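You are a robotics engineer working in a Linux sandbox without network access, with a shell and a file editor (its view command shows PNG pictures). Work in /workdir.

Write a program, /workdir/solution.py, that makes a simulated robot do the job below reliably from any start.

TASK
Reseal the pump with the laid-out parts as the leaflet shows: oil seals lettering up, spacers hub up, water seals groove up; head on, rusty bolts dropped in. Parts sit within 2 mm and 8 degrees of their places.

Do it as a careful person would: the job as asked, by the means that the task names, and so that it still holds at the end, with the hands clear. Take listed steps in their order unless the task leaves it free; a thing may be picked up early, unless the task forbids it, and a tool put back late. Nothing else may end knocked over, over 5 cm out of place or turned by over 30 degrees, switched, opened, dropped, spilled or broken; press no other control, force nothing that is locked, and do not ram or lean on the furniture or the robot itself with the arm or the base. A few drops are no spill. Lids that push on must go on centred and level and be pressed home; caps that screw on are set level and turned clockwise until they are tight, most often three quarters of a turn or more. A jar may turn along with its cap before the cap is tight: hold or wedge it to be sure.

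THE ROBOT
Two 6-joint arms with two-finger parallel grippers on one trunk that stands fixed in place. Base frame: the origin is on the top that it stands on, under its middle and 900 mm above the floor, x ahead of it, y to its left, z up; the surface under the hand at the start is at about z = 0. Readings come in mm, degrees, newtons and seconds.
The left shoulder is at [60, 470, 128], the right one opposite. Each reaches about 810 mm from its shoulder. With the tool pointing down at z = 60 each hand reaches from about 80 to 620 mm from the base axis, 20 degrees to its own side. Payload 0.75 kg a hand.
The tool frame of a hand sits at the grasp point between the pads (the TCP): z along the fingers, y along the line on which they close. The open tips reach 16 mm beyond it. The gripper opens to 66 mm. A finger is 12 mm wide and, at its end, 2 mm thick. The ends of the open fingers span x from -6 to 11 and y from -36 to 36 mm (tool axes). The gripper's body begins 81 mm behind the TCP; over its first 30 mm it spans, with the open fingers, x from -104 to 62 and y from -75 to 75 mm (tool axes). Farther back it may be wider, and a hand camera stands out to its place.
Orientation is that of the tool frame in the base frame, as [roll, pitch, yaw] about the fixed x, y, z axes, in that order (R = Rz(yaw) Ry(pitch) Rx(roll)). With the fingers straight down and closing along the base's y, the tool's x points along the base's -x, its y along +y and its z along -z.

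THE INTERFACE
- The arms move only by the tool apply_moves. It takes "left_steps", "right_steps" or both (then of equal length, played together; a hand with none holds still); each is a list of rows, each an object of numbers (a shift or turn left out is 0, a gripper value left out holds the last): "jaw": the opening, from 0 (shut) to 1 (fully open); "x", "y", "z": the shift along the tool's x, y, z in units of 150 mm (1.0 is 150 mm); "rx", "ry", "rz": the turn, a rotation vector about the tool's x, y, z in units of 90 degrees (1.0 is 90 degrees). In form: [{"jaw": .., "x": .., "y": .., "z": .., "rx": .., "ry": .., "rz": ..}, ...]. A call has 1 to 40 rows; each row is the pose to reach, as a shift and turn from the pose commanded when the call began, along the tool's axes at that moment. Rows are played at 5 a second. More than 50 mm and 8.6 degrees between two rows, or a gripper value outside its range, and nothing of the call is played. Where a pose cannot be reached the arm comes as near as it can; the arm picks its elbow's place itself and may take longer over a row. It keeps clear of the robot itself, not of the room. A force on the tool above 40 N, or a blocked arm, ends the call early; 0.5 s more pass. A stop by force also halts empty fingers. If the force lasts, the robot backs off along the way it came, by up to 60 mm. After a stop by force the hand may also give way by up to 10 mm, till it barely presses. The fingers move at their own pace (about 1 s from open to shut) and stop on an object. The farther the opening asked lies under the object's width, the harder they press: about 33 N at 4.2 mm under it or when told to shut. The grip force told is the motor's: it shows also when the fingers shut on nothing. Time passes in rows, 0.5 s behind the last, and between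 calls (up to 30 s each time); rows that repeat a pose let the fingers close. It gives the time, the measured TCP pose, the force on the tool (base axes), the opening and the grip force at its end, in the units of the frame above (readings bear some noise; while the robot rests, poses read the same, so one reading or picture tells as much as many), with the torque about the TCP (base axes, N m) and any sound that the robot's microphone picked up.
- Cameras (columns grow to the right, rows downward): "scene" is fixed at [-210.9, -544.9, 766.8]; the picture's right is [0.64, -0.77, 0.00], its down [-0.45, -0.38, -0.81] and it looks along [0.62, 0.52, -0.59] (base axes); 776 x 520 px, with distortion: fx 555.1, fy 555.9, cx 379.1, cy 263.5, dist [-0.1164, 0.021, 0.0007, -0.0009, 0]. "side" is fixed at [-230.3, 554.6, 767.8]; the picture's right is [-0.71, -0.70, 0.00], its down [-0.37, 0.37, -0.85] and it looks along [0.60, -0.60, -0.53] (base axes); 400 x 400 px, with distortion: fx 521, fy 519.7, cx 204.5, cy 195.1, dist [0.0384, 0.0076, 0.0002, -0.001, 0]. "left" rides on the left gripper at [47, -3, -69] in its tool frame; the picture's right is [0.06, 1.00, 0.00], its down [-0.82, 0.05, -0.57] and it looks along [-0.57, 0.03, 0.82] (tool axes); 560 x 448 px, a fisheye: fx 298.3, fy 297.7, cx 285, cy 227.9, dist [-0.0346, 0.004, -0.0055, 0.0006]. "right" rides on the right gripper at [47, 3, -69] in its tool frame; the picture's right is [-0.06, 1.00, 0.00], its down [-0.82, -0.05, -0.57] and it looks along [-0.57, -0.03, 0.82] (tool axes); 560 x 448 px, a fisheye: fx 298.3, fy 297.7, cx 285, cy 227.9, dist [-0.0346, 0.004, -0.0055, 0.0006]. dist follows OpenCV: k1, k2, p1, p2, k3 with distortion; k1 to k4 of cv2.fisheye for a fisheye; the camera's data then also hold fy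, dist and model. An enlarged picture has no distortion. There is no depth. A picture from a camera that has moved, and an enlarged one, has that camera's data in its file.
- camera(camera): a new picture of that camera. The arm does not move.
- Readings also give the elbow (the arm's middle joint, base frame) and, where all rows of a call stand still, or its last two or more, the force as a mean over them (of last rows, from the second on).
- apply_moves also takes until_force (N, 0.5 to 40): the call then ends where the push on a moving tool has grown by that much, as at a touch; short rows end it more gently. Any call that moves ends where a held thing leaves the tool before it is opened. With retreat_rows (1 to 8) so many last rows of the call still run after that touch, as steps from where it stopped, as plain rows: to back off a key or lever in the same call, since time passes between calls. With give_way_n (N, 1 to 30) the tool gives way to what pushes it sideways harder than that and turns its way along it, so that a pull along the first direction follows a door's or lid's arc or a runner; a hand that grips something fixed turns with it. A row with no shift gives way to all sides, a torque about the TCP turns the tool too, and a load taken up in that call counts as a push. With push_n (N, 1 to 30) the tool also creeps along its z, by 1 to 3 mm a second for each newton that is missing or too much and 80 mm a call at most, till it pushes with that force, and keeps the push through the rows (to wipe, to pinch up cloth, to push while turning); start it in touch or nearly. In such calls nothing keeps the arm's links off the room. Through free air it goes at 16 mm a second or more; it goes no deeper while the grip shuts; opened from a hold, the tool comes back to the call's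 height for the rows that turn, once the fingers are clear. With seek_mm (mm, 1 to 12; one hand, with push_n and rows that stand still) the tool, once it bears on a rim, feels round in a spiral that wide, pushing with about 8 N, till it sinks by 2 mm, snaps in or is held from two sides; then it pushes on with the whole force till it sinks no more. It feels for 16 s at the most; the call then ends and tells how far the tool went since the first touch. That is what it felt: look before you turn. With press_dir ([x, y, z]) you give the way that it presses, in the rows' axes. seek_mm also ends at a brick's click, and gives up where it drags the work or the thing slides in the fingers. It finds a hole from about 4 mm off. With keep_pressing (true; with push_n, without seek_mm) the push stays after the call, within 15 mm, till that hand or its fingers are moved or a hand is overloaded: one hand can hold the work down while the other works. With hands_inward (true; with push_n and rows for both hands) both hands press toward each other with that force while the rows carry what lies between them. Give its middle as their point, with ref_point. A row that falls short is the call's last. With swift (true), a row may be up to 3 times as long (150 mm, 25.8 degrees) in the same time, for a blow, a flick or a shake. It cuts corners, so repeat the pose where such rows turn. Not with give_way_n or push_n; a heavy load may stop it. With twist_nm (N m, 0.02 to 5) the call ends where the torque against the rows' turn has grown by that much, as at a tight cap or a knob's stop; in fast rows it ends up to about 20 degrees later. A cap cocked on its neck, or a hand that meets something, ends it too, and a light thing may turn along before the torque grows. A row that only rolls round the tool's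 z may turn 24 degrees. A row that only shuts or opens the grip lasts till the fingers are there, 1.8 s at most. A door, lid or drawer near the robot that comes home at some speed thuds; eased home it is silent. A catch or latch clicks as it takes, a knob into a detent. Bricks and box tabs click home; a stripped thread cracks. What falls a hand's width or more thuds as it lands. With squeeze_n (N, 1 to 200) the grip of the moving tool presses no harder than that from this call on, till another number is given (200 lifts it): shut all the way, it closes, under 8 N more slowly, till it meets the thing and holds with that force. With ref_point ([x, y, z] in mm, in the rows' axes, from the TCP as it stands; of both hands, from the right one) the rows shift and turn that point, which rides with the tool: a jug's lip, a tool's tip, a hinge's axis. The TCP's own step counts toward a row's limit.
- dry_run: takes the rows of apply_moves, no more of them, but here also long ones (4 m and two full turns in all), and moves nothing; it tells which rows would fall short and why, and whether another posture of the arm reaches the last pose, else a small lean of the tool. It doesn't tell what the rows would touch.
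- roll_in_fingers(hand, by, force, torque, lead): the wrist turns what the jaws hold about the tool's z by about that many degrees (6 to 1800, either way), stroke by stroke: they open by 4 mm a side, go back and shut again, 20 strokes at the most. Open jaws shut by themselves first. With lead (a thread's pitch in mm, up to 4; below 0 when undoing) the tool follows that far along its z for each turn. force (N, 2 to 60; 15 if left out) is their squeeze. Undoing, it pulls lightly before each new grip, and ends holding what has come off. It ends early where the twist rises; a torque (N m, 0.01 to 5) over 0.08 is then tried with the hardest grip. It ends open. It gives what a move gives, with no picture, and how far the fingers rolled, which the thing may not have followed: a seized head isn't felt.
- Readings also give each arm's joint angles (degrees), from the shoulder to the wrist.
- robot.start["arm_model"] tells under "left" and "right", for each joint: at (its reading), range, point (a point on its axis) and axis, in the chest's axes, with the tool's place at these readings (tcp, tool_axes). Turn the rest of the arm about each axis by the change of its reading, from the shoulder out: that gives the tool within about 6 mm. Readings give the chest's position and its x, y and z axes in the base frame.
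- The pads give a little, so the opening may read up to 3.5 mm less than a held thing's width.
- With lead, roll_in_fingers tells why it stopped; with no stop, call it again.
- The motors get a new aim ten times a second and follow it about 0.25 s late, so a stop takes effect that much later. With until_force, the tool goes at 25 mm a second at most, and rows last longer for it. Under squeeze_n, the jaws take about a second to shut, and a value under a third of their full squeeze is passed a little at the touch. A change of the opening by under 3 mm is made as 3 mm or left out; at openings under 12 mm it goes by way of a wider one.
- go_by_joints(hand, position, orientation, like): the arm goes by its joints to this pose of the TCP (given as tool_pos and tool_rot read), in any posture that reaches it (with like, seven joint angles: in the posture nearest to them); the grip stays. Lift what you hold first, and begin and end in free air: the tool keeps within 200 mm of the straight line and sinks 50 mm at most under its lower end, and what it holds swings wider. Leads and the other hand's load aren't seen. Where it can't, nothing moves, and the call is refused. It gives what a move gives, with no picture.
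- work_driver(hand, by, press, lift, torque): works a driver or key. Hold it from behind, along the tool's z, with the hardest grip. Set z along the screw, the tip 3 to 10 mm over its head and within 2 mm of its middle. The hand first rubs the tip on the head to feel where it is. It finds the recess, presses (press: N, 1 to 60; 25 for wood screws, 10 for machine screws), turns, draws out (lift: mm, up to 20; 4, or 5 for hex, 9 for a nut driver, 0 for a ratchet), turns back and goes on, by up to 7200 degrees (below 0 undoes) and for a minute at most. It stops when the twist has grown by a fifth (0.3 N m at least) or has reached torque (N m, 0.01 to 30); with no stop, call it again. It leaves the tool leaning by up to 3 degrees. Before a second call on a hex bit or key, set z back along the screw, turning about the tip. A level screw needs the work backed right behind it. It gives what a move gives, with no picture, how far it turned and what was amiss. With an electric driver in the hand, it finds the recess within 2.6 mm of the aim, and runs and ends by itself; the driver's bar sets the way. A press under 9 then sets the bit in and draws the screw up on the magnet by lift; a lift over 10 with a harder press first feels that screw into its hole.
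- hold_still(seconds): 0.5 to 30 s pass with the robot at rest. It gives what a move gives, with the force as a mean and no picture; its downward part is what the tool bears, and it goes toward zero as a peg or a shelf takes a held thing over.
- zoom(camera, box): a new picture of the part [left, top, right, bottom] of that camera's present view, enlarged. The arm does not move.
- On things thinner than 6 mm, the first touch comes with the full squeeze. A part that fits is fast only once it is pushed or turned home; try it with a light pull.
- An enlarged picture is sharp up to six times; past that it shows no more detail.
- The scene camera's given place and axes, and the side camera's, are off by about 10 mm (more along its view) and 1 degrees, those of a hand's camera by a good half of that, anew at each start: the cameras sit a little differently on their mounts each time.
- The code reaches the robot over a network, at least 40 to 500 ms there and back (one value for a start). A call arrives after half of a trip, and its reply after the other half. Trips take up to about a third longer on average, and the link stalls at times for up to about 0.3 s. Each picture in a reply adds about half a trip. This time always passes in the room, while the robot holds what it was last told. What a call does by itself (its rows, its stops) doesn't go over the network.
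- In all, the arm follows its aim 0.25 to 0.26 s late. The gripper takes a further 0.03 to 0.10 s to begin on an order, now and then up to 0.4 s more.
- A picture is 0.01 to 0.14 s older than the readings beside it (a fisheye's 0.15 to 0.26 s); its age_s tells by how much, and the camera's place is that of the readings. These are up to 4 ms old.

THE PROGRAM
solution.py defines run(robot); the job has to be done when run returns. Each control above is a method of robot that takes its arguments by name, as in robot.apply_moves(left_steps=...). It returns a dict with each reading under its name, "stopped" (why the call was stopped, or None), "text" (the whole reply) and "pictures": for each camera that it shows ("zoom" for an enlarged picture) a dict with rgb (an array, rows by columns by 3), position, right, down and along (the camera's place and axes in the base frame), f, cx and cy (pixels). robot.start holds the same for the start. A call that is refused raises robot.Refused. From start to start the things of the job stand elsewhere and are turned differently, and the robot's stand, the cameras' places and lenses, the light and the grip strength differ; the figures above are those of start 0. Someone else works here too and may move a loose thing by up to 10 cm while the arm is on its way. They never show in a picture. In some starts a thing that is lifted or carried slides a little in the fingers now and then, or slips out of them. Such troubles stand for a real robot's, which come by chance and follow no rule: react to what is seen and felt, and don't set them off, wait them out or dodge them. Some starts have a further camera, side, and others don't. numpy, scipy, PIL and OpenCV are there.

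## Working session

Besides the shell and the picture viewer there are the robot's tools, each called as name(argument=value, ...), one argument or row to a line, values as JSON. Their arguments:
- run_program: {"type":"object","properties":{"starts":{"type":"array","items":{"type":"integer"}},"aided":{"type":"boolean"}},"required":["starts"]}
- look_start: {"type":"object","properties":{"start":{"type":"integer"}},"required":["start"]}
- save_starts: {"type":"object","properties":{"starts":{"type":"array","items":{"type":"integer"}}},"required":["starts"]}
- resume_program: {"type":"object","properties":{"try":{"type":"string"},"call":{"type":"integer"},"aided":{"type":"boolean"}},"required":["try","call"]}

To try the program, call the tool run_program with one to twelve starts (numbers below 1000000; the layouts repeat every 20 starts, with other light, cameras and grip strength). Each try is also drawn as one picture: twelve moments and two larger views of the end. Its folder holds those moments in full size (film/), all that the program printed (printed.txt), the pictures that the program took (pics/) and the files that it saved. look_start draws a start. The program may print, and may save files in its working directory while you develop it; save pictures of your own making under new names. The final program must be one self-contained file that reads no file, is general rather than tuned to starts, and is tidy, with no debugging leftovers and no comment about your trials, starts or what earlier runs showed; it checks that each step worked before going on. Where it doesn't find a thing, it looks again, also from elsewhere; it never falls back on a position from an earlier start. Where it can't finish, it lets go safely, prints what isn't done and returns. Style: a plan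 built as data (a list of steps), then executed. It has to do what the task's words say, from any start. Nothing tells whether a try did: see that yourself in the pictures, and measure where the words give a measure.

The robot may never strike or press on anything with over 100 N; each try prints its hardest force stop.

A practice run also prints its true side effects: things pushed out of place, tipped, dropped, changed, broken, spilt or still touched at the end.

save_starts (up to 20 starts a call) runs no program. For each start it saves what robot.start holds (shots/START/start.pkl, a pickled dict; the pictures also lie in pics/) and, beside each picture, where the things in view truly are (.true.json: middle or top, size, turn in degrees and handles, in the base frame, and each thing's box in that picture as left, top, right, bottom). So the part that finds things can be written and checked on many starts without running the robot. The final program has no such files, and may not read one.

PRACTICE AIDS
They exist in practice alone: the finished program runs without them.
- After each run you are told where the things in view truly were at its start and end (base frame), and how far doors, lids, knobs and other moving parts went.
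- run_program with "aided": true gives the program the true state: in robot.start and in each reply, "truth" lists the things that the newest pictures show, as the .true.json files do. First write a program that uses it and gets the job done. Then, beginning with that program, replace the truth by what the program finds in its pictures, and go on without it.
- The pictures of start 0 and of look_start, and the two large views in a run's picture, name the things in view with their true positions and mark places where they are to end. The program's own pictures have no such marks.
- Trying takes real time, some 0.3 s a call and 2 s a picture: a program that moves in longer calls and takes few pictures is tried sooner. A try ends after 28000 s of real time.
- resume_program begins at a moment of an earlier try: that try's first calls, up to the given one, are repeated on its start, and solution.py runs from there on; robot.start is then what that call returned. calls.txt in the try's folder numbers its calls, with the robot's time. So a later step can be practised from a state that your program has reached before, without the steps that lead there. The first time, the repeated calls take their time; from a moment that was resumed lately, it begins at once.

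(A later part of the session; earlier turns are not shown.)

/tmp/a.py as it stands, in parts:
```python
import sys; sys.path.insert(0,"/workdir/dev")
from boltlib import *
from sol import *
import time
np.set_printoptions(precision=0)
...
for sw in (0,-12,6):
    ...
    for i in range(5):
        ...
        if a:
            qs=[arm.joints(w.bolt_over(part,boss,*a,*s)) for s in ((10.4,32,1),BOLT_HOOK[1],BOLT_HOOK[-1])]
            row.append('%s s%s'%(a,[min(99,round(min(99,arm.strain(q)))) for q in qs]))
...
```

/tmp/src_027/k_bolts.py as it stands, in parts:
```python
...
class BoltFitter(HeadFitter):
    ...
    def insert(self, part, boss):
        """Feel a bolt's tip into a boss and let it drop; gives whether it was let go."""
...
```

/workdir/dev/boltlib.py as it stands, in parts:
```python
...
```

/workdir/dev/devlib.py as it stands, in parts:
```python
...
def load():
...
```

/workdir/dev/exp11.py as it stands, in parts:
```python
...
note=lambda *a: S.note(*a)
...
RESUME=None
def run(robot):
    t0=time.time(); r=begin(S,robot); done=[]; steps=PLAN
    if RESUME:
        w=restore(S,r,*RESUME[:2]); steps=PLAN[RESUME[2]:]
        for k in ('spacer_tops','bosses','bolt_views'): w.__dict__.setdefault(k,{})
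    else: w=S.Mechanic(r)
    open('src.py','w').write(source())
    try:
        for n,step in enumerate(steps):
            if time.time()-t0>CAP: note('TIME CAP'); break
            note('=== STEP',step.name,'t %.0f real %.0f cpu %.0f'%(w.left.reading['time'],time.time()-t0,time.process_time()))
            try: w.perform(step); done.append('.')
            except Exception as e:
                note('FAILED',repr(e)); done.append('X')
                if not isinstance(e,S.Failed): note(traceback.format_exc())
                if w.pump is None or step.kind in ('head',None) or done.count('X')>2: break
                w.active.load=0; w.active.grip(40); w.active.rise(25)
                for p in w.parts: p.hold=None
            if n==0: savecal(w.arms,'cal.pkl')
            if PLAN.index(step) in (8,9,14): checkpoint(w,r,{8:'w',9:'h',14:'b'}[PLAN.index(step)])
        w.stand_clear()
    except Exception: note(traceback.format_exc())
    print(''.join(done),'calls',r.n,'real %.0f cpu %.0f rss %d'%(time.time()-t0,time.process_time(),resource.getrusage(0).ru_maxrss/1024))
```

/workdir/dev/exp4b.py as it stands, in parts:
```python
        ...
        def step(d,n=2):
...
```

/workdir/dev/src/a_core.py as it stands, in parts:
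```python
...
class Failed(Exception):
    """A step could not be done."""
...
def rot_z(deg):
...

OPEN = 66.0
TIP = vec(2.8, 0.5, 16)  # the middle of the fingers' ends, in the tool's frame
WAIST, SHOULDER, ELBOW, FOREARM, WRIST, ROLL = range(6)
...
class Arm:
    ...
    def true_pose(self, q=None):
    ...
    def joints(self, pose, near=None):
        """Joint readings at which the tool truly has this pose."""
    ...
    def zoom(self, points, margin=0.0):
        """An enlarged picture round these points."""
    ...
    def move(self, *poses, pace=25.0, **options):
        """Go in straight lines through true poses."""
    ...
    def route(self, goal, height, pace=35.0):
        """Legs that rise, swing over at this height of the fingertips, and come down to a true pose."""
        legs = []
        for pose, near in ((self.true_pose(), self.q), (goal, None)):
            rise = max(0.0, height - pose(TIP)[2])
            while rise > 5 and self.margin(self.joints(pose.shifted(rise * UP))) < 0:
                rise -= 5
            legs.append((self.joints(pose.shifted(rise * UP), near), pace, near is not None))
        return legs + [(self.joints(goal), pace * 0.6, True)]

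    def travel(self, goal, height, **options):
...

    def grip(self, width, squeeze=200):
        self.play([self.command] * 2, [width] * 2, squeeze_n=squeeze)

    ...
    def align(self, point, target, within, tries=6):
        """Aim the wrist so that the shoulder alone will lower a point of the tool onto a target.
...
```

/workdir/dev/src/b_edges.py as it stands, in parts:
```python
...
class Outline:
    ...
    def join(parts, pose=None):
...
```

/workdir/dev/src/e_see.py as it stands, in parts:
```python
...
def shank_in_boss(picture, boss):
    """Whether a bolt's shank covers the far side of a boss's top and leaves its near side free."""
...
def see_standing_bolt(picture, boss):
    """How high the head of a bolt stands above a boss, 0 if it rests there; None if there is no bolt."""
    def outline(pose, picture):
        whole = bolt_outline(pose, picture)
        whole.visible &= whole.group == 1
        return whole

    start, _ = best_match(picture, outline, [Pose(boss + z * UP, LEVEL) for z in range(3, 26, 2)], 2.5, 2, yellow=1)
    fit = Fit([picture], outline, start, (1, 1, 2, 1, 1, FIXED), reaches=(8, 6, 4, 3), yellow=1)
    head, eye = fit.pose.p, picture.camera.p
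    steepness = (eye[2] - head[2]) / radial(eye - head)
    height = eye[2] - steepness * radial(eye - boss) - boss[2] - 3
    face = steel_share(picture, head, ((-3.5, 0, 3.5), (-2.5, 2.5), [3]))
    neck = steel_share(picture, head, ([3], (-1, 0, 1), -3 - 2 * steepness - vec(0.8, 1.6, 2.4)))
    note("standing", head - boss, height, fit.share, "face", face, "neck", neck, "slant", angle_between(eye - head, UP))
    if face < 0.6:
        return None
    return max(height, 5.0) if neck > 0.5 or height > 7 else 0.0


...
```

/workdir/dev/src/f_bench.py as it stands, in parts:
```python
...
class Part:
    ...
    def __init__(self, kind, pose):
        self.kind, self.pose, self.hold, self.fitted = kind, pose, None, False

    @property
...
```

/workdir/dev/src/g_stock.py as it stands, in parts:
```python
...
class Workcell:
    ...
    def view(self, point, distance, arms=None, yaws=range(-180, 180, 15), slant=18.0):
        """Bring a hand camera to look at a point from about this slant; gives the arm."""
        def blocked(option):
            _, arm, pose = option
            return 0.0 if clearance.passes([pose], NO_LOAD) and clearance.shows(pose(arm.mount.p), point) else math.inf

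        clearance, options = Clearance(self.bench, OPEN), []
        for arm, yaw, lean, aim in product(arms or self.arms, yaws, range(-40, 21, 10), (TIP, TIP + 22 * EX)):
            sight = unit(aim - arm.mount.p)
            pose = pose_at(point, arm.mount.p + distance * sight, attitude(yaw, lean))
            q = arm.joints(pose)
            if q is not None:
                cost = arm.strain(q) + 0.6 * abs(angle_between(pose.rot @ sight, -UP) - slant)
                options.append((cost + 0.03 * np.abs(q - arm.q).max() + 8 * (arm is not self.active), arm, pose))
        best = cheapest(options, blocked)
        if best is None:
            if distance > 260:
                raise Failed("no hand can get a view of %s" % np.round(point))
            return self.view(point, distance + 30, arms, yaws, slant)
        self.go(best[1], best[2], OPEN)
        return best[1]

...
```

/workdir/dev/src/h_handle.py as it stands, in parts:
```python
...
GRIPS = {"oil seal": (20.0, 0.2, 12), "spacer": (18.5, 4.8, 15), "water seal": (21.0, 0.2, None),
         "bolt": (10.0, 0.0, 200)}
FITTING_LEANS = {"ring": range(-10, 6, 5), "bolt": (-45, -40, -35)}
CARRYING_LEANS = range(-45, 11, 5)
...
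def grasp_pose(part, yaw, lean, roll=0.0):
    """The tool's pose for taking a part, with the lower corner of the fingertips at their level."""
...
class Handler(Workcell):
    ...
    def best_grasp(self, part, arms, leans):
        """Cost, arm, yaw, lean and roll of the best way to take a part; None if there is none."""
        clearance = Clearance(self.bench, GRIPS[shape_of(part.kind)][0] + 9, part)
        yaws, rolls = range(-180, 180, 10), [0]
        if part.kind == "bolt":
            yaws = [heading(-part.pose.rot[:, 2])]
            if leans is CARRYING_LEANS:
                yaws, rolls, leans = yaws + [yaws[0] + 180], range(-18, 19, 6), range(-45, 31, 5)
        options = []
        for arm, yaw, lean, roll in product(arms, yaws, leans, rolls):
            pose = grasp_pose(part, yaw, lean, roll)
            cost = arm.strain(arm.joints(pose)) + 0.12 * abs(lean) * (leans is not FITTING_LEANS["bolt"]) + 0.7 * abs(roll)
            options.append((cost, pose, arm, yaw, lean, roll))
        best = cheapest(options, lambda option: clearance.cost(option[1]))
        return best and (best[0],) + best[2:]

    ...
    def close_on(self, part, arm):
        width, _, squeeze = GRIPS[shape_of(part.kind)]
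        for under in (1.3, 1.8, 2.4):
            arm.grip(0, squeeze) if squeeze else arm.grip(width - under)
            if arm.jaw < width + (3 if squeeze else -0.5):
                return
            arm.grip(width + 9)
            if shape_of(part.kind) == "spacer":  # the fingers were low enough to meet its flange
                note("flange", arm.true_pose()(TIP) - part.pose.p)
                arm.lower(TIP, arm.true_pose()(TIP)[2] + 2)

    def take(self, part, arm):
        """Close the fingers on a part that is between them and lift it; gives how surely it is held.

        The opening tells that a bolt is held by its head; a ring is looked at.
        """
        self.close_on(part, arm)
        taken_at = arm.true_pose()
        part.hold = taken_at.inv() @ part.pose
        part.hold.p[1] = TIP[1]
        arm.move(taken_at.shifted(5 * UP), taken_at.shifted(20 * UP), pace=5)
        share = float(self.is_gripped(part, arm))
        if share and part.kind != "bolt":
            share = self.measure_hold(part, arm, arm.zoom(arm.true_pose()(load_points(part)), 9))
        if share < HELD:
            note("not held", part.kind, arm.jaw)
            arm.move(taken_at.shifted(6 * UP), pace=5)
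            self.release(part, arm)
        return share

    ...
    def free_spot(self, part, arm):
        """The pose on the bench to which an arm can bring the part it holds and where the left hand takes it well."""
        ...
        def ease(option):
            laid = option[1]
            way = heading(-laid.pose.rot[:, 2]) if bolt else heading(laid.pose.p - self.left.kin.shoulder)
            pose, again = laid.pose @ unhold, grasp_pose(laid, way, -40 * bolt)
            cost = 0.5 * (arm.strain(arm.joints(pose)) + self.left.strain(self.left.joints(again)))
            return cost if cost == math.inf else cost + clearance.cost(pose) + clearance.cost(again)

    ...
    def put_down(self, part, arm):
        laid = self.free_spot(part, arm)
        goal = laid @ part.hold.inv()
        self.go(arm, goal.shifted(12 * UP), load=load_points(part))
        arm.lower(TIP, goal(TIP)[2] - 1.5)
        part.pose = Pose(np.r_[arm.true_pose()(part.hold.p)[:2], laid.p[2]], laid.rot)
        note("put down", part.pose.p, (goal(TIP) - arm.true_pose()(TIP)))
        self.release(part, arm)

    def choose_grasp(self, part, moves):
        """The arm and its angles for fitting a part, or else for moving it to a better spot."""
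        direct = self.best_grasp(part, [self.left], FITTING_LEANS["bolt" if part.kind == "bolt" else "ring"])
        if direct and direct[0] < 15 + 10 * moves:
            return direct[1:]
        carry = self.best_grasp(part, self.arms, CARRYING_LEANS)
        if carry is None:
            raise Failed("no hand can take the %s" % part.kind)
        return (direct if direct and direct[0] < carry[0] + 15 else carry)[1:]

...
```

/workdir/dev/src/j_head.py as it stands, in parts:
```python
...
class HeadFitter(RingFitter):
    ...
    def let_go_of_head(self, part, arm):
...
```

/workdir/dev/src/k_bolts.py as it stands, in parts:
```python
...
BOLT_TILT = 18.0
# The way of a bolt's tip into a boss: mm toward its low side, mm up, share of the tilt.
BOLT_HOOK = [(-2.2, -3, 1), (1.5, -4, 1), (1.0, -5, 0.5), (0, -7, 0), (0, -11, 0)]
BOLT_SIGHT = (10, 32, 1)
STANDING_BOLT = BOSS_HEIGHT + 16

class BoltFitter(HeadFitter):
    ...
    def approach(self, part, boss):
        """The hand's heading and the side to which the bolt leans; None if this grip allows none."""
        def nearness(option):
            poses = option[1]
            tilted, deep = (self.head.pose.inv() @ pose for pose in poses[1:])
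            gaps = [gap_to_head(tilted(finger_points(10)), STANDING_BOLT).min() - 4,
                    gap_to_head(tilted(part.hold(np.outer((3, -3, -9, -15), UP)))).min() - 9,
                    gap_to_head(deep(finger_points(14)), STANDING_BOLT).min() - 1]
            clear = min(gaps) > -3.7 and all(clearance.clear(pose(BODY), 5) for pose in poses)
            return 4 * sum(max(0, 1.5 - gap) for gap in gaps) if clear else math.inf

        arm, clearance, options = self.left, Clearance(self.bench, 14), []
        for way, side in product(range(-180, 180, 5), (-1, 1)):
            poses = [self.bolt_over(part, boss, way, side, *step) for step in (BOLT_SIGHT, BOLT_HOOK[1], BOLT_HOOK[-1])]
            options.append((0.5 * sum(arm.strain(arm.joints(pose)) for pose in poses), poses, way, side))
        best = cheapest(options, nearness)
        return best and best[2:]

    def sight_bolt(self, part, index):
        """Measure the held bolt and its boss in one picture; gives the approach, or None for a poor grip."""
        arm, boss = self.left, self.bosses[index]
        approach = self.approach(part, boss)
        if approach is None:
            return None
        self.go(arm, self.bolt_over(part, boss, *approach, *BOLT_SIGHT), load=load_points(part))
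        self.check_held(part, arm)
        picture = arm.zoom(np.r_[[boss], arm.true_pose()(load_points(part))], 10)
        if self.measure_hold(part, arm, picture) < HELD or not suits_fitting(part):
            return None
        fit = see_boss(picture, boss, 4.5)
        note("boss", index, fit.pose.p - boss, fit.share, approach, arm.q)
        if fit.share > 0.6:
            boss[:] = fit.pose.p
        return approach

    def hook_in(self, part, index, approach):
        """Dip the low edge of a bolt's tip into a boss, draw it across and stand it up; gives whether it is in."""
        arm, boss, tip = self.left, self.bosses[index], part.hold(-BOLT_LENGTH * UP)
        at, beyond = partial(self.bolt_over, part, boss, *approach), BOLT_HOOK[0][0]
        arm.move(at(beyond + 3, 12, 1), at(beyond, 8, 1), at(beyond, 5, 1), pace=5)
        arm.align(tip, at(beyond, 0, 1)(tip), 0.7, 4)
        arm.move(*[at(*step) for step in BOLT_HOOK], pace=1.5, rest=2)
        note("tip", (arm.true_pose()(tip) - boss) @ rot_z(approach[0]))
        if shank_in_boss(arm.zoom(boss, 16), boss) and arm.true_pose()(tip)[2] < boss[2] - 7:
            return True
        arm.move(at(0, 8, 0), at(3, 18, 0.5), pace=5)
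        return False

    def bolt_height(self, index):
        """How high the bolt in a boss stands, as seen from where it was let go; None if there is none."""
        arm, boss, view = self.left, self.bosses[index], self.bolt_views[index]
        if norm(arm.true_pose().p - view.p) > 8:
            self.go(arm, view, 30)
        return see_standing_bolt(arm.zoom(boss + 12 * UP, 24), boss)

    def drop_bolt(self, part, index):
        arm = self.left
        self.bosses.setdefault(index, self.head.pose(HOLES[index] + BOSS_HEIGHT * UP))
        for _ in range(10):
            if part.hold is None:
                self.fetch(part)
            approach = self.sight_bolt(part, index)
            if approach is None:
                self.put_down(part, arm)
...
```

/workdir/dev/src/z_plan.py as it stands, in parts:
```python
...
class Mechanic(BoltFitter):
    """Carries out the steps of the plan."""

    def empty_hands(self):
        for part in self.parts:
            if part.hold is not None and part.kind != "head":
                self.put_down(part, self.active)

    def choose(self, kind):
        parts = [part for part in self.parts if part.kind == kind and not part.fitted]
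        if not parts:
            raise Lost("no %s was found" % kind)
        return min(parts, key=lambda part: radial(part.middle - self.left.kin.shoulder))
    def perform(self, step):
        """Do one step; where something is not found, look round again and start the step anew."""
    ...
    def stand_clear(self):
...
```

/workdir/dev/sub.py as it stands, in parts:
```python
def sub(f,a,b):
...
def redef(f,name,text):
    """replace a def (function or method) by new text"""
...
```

View /tmp/m.png

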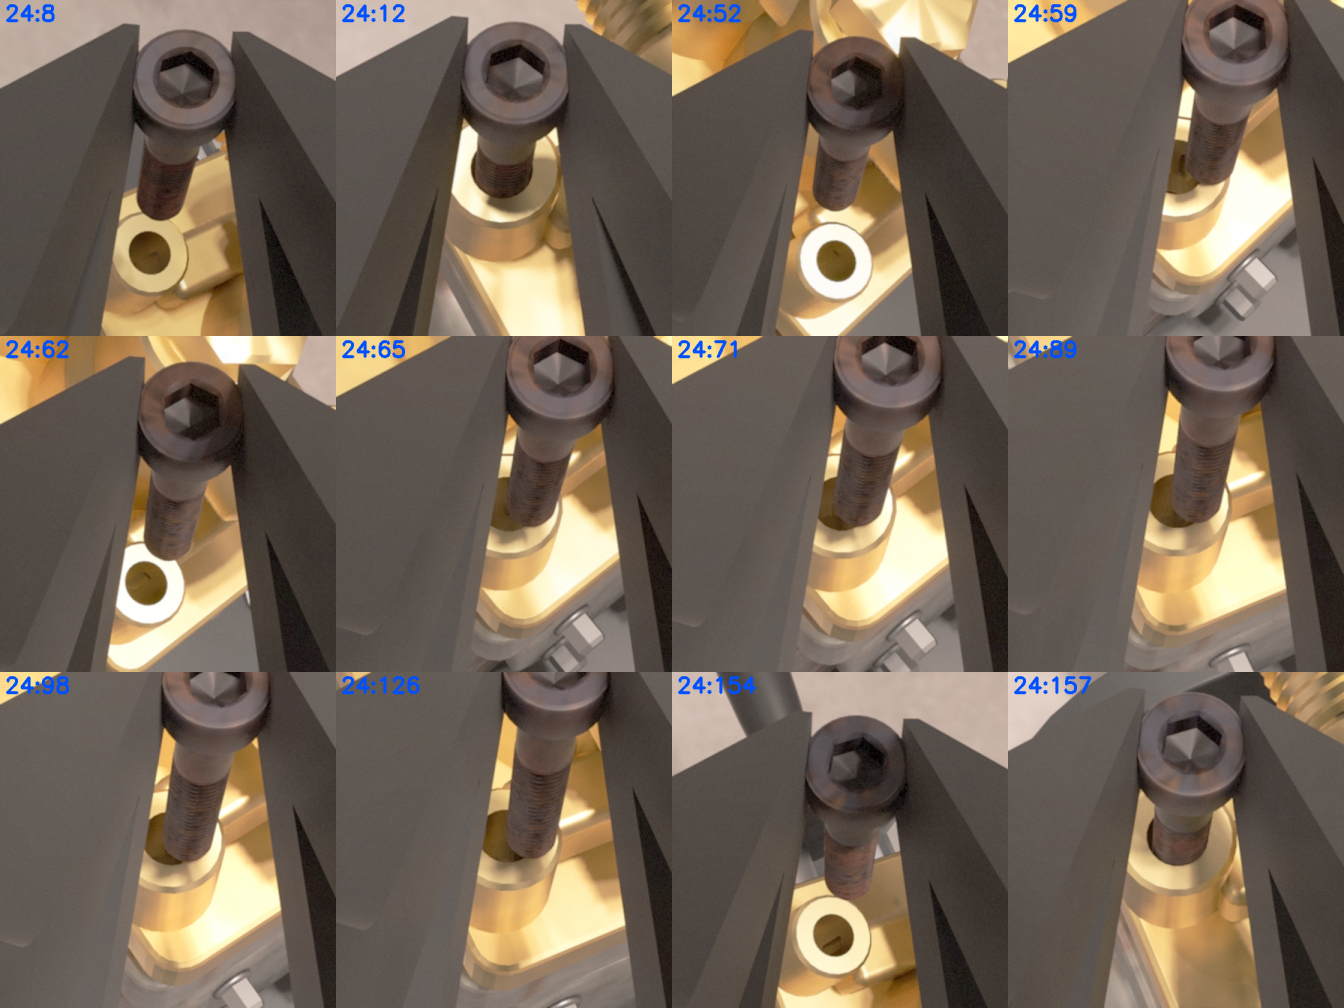

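```bash
cd /workdir; cat > /tmp/e.py <<'E'
import sys; sys.path.insert(0,'/workdir/dev')
from sub import *
sub('k_bolts','''# The way of a bolt's tip into a boss: mm toward its low side, mm up, share of the tilt.
BOLT_HOOK = [(-2.2, -3, 1), (1.5, -4, 1), (1.0, -5, 0.5), (0, -7, 0), (0, -11, 0)]
BOLT_SIGHT = (10, 32, 1)
''','''# Places of a bolt's tip at a boss: mm toward its low side, mm up, share of the tilt.
SIGHTED, DIPPED, SUNK = (10, 32, 1), (-1.8, -2.5, 1), (0, -11, 0)
''')
sub('k_bolts','(BOLT_SIGHT, BOLT_HOOK[1], BOLT_HOOK[-1])','(SIGHTED, DIPPED, SUNK)')
sub('k_bolts','*approach, *BOLT_SIGHT','*approach, *SIGHTED')
redef('k_bolts','hook_in','''
    def hook_in(self, part, index, approach):
        """Dip the low edge of a bolt's tip into a boss, draw it across and stand it up; gives whether it is in."""
        arm, boss, tip = self.left, self.bosses[index], part.hold(-BOLT_LENGTH * UP)
        at, start = partial(self.bolt_over, part, boss, *approach), DIPPED[0]

        def beyond_and_up():
            offset = (arm.true_pose()(tip) - boss) @ rot_z(approach[0])
            note("tip", offset * [1, approach[1], 1])
            return approach[1] * offset[1], offset[2]

        arm.move(at(start + 3, 12, 1), at(start, 8, 1), at(start, 5, 1), pace=5)
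        arm.align(tip, at(start, 0, 1)(tip), 0.7, 4)
        arm.move(at(*DIPPED), pace=1.5, rest=2)
        beyond_and_up()
        for draw in (2, 4, 6, 8):
            arm.move(at(draw, -3, 1), pace=1.5, rest=2)
            if beyond_and_up()[0] > -0.3:
                break
        arm.move(at(draw + 0.5, -4, 0.5), at(draw, -6, 0), pace=1.5, rest=2)
        if beyond_and_up()[1] < -1.5:
            arm.move(at(*SUNK), pace=1.5, rest=2)
            if beyond_and_up()[1] < -6.5 and shank_in_boss(arm.zoom(boss, 16), boss):
                return True
        note("missed", arm.zoom(boss, 16).jaw)
        arm.move(at(0, 8, 0), at(3, 18, 0.5), pace=5)
        return False
''')
sub('e_see','neck > 0.5 or height > 7','neck > 0.5 or height > 5')
E
python /tmp/e.py; sed -i 's/((10.4,32,1),BOLT_HOOK\[1\],BOLT_HOOK\[-1\])/(SIGHTED,DIPPED,SUNK)/' /tmp/a.py; python /tmp/a.py | head -7
```

```text
swivel 0 True
385 160 (20, -1) s[2, 0, 0] (-125, 1) s[0, 0, 0] (40, 1) s[0, 0, 0] (50, 1) s[0, 0, 0] (40, 1) s[0, 0, 0] 0.5
397 160 (20, -1) s[4, 0, 0] (-120, 1) s[0, 0, 0] (40, 1) s[0, 0, 0] (50, 1) s[0, 0, 0] (40, 1) s[0, 0, 0] 0.5
390 210 (-120, 1) s[4, 0, 0] (-85, 1) s[1, 1, 2] (50, 1) s[0, 0, 0] (50, 1) s[0, 0, 0] (40, 1) s[0, 1, 0] 0.6
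390 260 (-120, 1) s[0, 0, 0] (-75, 1) s[1, 1, 3] (50, 1) s[0, 0, 0] (55, 1) s[0, 0, 0] (45, 1) s[0, 1, 0] 0.6
385 310 (20, -1) s[0, 1, 3] (-80, 1) s[0, 0, 1] (50, 1) s[0, 0, 0] (60, 1) s[0, 0, 0] (45, 1) s[1, 2, 0] 0.6
swivel -12 True
```

```bash
cd /workdir; grep -H -E "not held|LOST|FAILED|STOPPED" runs/02[567]_*/out.txt | cut -c6-170 | awk '{print}' | head -70
```

```text
025_start1/out.txt:[71] STOPPED stopped in row 3 (left hand): the force on the tool passed its limit at 40 N (the readings are from after the stop); the commanded po
025_start10/out.txt:[72] STOPPED stopped in row 11 (left hand): the force on the tool passed its limit at 40 N (the readings are from after the stop); the commanded 
025_start10/out.txt:[128] STOPPED stopped in row 19 (left hand): the force on the tool passed its limit at 40 N (the readings are from after the stop); the commanded
025_start10/out.txt:[131] STOPPED stopped in row 4 (left hand): the force on the tool passed its limit at 40 N (the readings are from after the stop); the commanded 
025_start11/out.txt:[77] STOPPED stopped in row 13 (left hand): the force on the tool passed its limit at 40 N (the readings are from after the stop); the commanded 
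025_start11/out.txt:[80] STOPPED stopped in row 3 (left hand): the force on the tool passed its limit at 40 N (the readings are from after the stop); the commanded p
025_start11/out.txt:[139] STOPPED stopped in row 4 (left hand): the force on the tool passed its limit at 40 N (the readings are from after the stop); the commanded 
025_start11/out.txt:[142] STOPPED stopped in row 3 (left hand): the force on the tool passed its limit at 40 N (the readings are from after the stop); the commanded 
026_start1/out.txt:[223] STOPPED stopped in row 8 (left hand): the held thing left the tool; the commanded pose is now the measured one
026_start1/out.txt:[607] STOPPED stopped in row 1 (left hand): the held thing left the tool; the commanded pose is now the measured one
026_start3/out.txt:[525] STOPPED stopped in row 1 (left hand): the held thing left the tool; the commanded pose is now the measured one
026_start6/out.txt:[1023] STOPPED stopped in row 5 (left hand): the held thing left the tool; the commanded pose is now the measured one
027_start20/out.txt:[69] STOPPED stopped in row 11 (right hand): the force on the tool passed its limit at 40 N (the readings are from after the stop); the commanded
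027_start20/out.txt:[74] STOPPED stopped in row 5 (right hand): the force on the tool passed its limit at 40 N (the readings are from after the stop); the commanded 
027_start20/out.txt:[254] FAILED Failed('the hand cannot hold a bolt over its hole')
027_start21/out.txt:[529] FAILED Failed('the clean spacer does not go onto its plunger')
027_start21/out.txt:[533] LOST the clean spacer is not where it lay
027_start21/out.txt:[575] FAILED Failed('no hand can take the clean spacer')
027_start21/out.txt:[718] LOST the water seal is not on its plunger
027_start21/out.txt:[769] LOST no water seal was found
027_start21/out.txt:[822] LOST no water seal was found
027_start21/out.txt:[873] LOST no water seal was found
027_start21/out.txt:[873] FAILED Lost('no water seal was found')
027_start22/out.txt:[182] LOST the oil seal is not where it lay
027_start22/out.txt:[568] FAILED Failed('the hand cannot hold a bolt over its hole')
027_start22/out.txt:[591] FAILED Failed('there is no free spot for the bolt')
027_start22/out.txt:[596] LOST the bolt is not where it lay
027_start24/out.txt:[123] LOST no oil seal was found
027_start24/out.txt:[320] STOPPED stopped in row 1 (left hand): the held thing left the tool; the commanded pose is now the measured one
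027_start24/out.txt:[356] STOPPED stopped in row 2 (right hand): the held thing left the tool; the commanded pose is now the measured one
027_start24/out.txt:[371] STOPPED stopped in row 2 (left hand): the held thing left the tool; the commanded pose is now the measured one
027_start24/out.txt:[477] FAILED Failed('there is no free spot for the bolt')
027_start24/out.txt:[482] LOST the bolt is not where it lay
027_start25/out.txt:[231] STOPPED stopped in row 3 (left hand): the held thing left the tool; the commanded pose is now the measured one
027_start25/out.txt:[330] STOPPED stopped in row 4 (right hand): the held thing left the tool; the commanded pose is now the measured one
027_start25/out.txt:[342] STOPPED stopped in row 2 (left hand): the held thing left the tool; the commanded pose is now the measured one
027_start25/out.txt:[370] LOST the head is not in the fingers
027_start25/out.txt:[698] FAILED Failed('there is no free spot for the bolt')
027_start26/out.txt:[165] LOST the scuffed spacer is not where it lay
027_start26/out.txt:[625] FAILED Failed('there is no free spot for the bolt')
027_start26/out.txt:[639] FAILED Failed('there is no free spot for the bolt')
027_start26/out.txt:[655] FAILED Failed('there is no free spot for the bolt')
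027_start27/out.txt:[180] STOPPED stopped in row 5 (left hand): the held thing left the tool; the commanded pose is now the measured one
027_start27/out.txt:[194] LOST the scuffed spacer is not where it lay
027_start27/out.txt:[236] LOST no scuffed spacer was found
027_start27/out.txt:[278] LOST no scuffed spacer was found
027_start27/out.txt:[320] LOST no scuffed spacer was found
027_start27/out.txt:[320] FAILED Lost('no scuffed spacer was found')
027_start27/out.txt:[436] STOPPED stopped in row 2 (left hand): the held thing left the tool; the commanded pose is now the measured one
027_start27/out.txt:[448] STOPPED stopped in row 2 (left hand): the held thing left the tool; the commanded pose is now the measured one
027_start27/out.txt:[553] LOST the water seal is not on its plunger
027_start27/out.txt:[606] LOST no water seal was found
027_start27/out.txt:[657] LOST no water seal was found
027_start27/out.txt:[709] LOST no water seal was found
027_start27/out.txt:[709] FAILED Lost('no water seal was found')
027_start27/out.txt:[820] LOST the head is not in the fingers
027_start27/out.txt:[872] LOST no head was found
027_start27/out.txt:[928] LOST the head is not where it stood
027_start27/out.txt:[984] LOST the head is not where it stood
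027_start27/out.txt:[984] FAILED Lost('the head is not where it stood')
027_start33/out.txt:[75] STOPPED stopped in row 4 (left hand): the force on the tool passed its limit at 40 N (the readings are from after the stop); the commanded p
027_start33/out.txt:[134] FAILED Failed('the hand cannot hold a bolt over its hole')
027_start33/out.txt:[244] FAILED Failed('the hand cannot hold a bolt over its hole')
027_start33/out.txt:[248] LOST the bolt is not where it lay
027_start36/out.txt:[75] STOPPED stopped in row 5 (right hand): the force on the tool passed its limit at 40 N (the readings are from after the stop); the commanded 
027_start36/out.txt:[81] STOPPED stopped in row 3 (right hand): the force on the tool passed its limit at 40 N (the readings are from after the stop); the commanded 
027_start36/out.txt:[83] STOPPED stopped in row 3 (right hand): the force on the tool passed its limit at 40 N (the readings are from after the stop); the commanded 
027_start36/out.txt:[338] FAILED Failed('the head does not sit on the pump')
```

```bash
cd /workdir; awk -F'[][]' '$2>=160 && $2<=240' runs/027_start27/out.txt | cut -c1-220; cat runs/027_start27/printed.txt | tail -5 | cut -c1-600; sed -n '176,184p' runs/027_start27/calls.txt
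```

```text
[163] hold oil seal [ 3.34  0.63 16.18] [ 0.31 -0.06 -0.48] 2.78 0.93 jaw 19.10
[163] hooked [-0.02 -0.58 -6.49] [ 0.22 -0.33 -6.04] 2.76 [2.80 -1.80 8.00]
[164] seat [ 0.16 -0.11  1.08] [2.30 -1.90 5.10]
[168] RESULT oil seal 2 [ 0.13 -0.19 -1.71] tilt 3.10 -75 0.89
[168] === STEP scuffed spacer 0 t 348 real 631 cpu 29
[170] relocate scuffed spacer [360.63  62.58  -0.36] [ 0.63 -0.42 -0.36] 0.57 0.83
[172] down [-0.43  0.11 -2.5 ] left -140 0 0
[175] hold scuffed spacer [ 3.47  0.49 17.24] [ 0.06 -0.01 -0.27] 0.28 0.83 jaw 24.80
[177] hold scuffed spacer [ 3.48  0.42 17.15] [ 0.01 -0.07 -0.1 ] 0.15 0.75 jaw 24.80
[177] plunger 0 [ -0.04 -30.56  13.42] 0.91
[180] STOPPED stopped in row 5 (left hand): the held thing left the tool; the commanded pose is now the measured one
[185] hold scuffed spacer [ 3.69  0.4  19.9 ] [ 0.21 -0.02  2.75] 9.06 0.35 jaw 0.00
[185] hooked [-0.16  0.36 -1.73] [-0.02  0.41 -1.87] 0.44 [-1.70 1.60 19.50]
[188] hold scuffed spacer [ 3.73  0.5  16.87] [ 0.25  0.08 -0.27] 4.84 0.09 jaw 0.00
[190] put down [379.35  61.69  -0.91] [ 2.63 -1.67  1.24]
[194] relocate scuffed spacer [373.91  61.34  -0.97] [-5.44 -0.35 -0.06] 0.01 0.01
[194] LOST the scuffed spacer is not where it lay
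[236] spacers []
[236] stock [[oil seal [383.65 180.37  86.41]] [oil seal [383.09 211.79  84.98]] [oil seal [383.21 240.9   84.25]] [head [536.5  50.5  24. ]] [water seal [465.19   9.7    2.13]] [water seal [532.84 -89.11   2.29]] [water
[236] LOST no scuffed spacer was found
...X....XX calls 986 real 3419 cpu 125 rss 347
176 363.8 s apply_moves
177 363.9 s zoom
178 366.0 s apply_moves
179 367.5 s apply_moves
180 369.0 s apply_moves
181 369.8 s go_by_joints
182 371.2 s apply_moves
183 372.7 s apply_moves
184 378.1 s apply_moves
```

```bash
cd /workdir; cat > /tmp/e.py <<'E'
import sys; sys.path.insert(0,'/workdir/dev')
from sub import *
sub('h_handle','''        part.hold.p[1] = TIP[1]
''','''        part.hold.p[1] = TIP[1]
        part.first_hold = part.hold
''')
sub('h_handle','''        if best is None:
            raise Failed("there is no free spot for the %s" % part.kind)
        return best[1].pose
''','''        return (best[1] if best else part).pose
''')
sub('h_handle','''        laid = self.free_spot(part, arm)
''','''        if part.kind == "bolt":  # if it has swivelled, the bench turns it back
            part.hold = part.first_hold
        laid = self.free_spot(part, arm)
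''')
sub('h_handle','''            arm.grip(0, squeeze) if squeeze else arm.grip(width - under)
''','''            arm.grip(0 if squeeze else width - under, squeeze or FULL_SQUEEZE)
''')
sub('h_handle','"bolt": (10.0, 0.0, 200)','"bolt": (10.0, 0.0, FULL_SQUEEZE)')
sub('h_handle',''' + 0.12 * abs(lean) * (leans is not FITTING_LEANS["bolt"]) + 0.7''',''' + 0.12 * abs(lean) + 0.7''')
sub('h_handle','''"bolt": (-45, -40, -35)}''','''"bolt": [-35]}''')
sub('h_handle','''direct[0] < 15 + 10 * moves''','''direct[0] < 15 + 4 * (part.kind == "bolt") + 10 * moves''')
sub('h_handle','''grasp_pose(laid, way, -40 * bolt)''','''grasp_pose(laid, way, -35 * bolt)''')
sub('a_core','''OPEN = 66.0
''','''OPEN, FULL_SQUEEZE = 66.0, 200
''')
sub('a_core','''squeeze=200''','''squeeze=FULL_SQUEEZE''')
sub('a_core','''        legs = []
        for pose, near''','''        if self.joints(goal) is None:
            raise Failed("%s is out of the %s arm's reach" % (np.round(goal.p), self.hand))
        legs = []
        for pose, near''')
sub('f_bench','''        self.kind, self.pose, self.hold, self.fitted = kind, pose, None, False
''','''        self.kind, self.pose, self.fitted = kind, pose, False
        self.hold = self.first_hold = None
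''')
redef('z_plan','empty_hands','''
    def empty_hands(self):
        for part in self.parts:
            if part.hold is not None and part.kind == "head":
                self.active.travel(part.pose @ part.hold.inv(), 170)
                self.let_go_of_head(part, self.active)
            elif part.hold is not None:
                self.put_down(part, self.active)
''')
redef('z_plan','run','''
def run(robot):
    mechanic, steps = Mechanic(robot), list(PLAN)
    try:
        while steps:
            mechanic.perform(steps[0])
            steps.pop(0)
    except Exception as trouble:
        print("Stopped: %s. Not done: %s." % (trouble, ", ".join(step.name for step in steps)))
    try:
        mechanic.stand_clear()
    except (Failed, robot.Refused) as trouble:
        print("The hands could not stand clear: %s." % trouble)
''')
E
python /tmp/e.py; cat dev/t_plan.py | head -60
```

```text
import sys; sys.path.insert(0,'/workdir/dev')
from t_hop import *
def name(w):
    for p in w.parts:
        if p.kind=='seal': p.kind='oil seal'
        if p.kind=='spacer': p.kind='clean spacer'
if __name__=='__main__':
  for k in (map(int,sys.argv[2:]) if sys.argv[2:] else range(20)):
    w=cell(k); name(w); t=time.time(); txt=''; T=truth(k)
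    real=lambda p: any(S.norm(np.array(t['centre'][:2])-p.middle[:2])<8 for t in T if 'seal' in t['name'] or 'spacer' in t['name'])
    if sys.argv[1]=='rings':
        for p in w.parts:
            if p.kind!='head' and (p.kind=='bolt' or real(p)):
                w.parts[0].hold=1 if p.kind=='bolt' else None
                c=w.best_grasp(p,w.arms,CARRYING_LEANS)
                if c is None or c[0]>12: txt+=' | %s %s %s'%(p.kind,p.middle[:2],c and '%.0f %s %d %d %d'%(c[0],c[1].hand,*c[2:]))
    else:
        for p in w.parts:
            if p.kind not in('head','bolt') and real(p): p.hold=1
        head=w.parts[0]
        for i in range(4):
            g=[]
            for back in (0,180):
                hp=Part('head',Pose(head.pose.p,rot_z(back)@head.pose.rot)); head.hold=1; g.append(w.carrying_grasp(hp)); head.hold=None
            if all(g): txt+=' carry'; break
            try: arm,grasp,rise,waist,twist=w.plan_hop(head)
            except Failed as e: txt+=' FAIL'; break
            q=arm.joints(head.pose@grasp); st=head.pose@grasp
            head.pose=swung(arm,st,0,waist,twist)@grasp.inv()
            txt+=' | %s q3 %.0f tilt %.0f rise %d waist %d twist %d -> (%d,%d) r %d'%(arm.hand[0],q[2],angle_between(grasp.rot[:,2],-UP),rise,waist,twist,*head.pose.p[:2],radial(head.pose.p-w.left.kin.shoulder))
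    print(k,txt,'%.1fs'%(time.time()-t),flush=True)
```

```bash
cd /workdir; cp dev/exp11.py solution.py; python -c "
import sys; sys.path.insert(0,'/workdir/dev')
from devlib import *
S=load(); print(len(S.PLAN))"; python -m pyflakes /tmp/sol_*.py 2>/dev/null | grep -v "undefined name 'note'" | tail -3
```

```text
16
```

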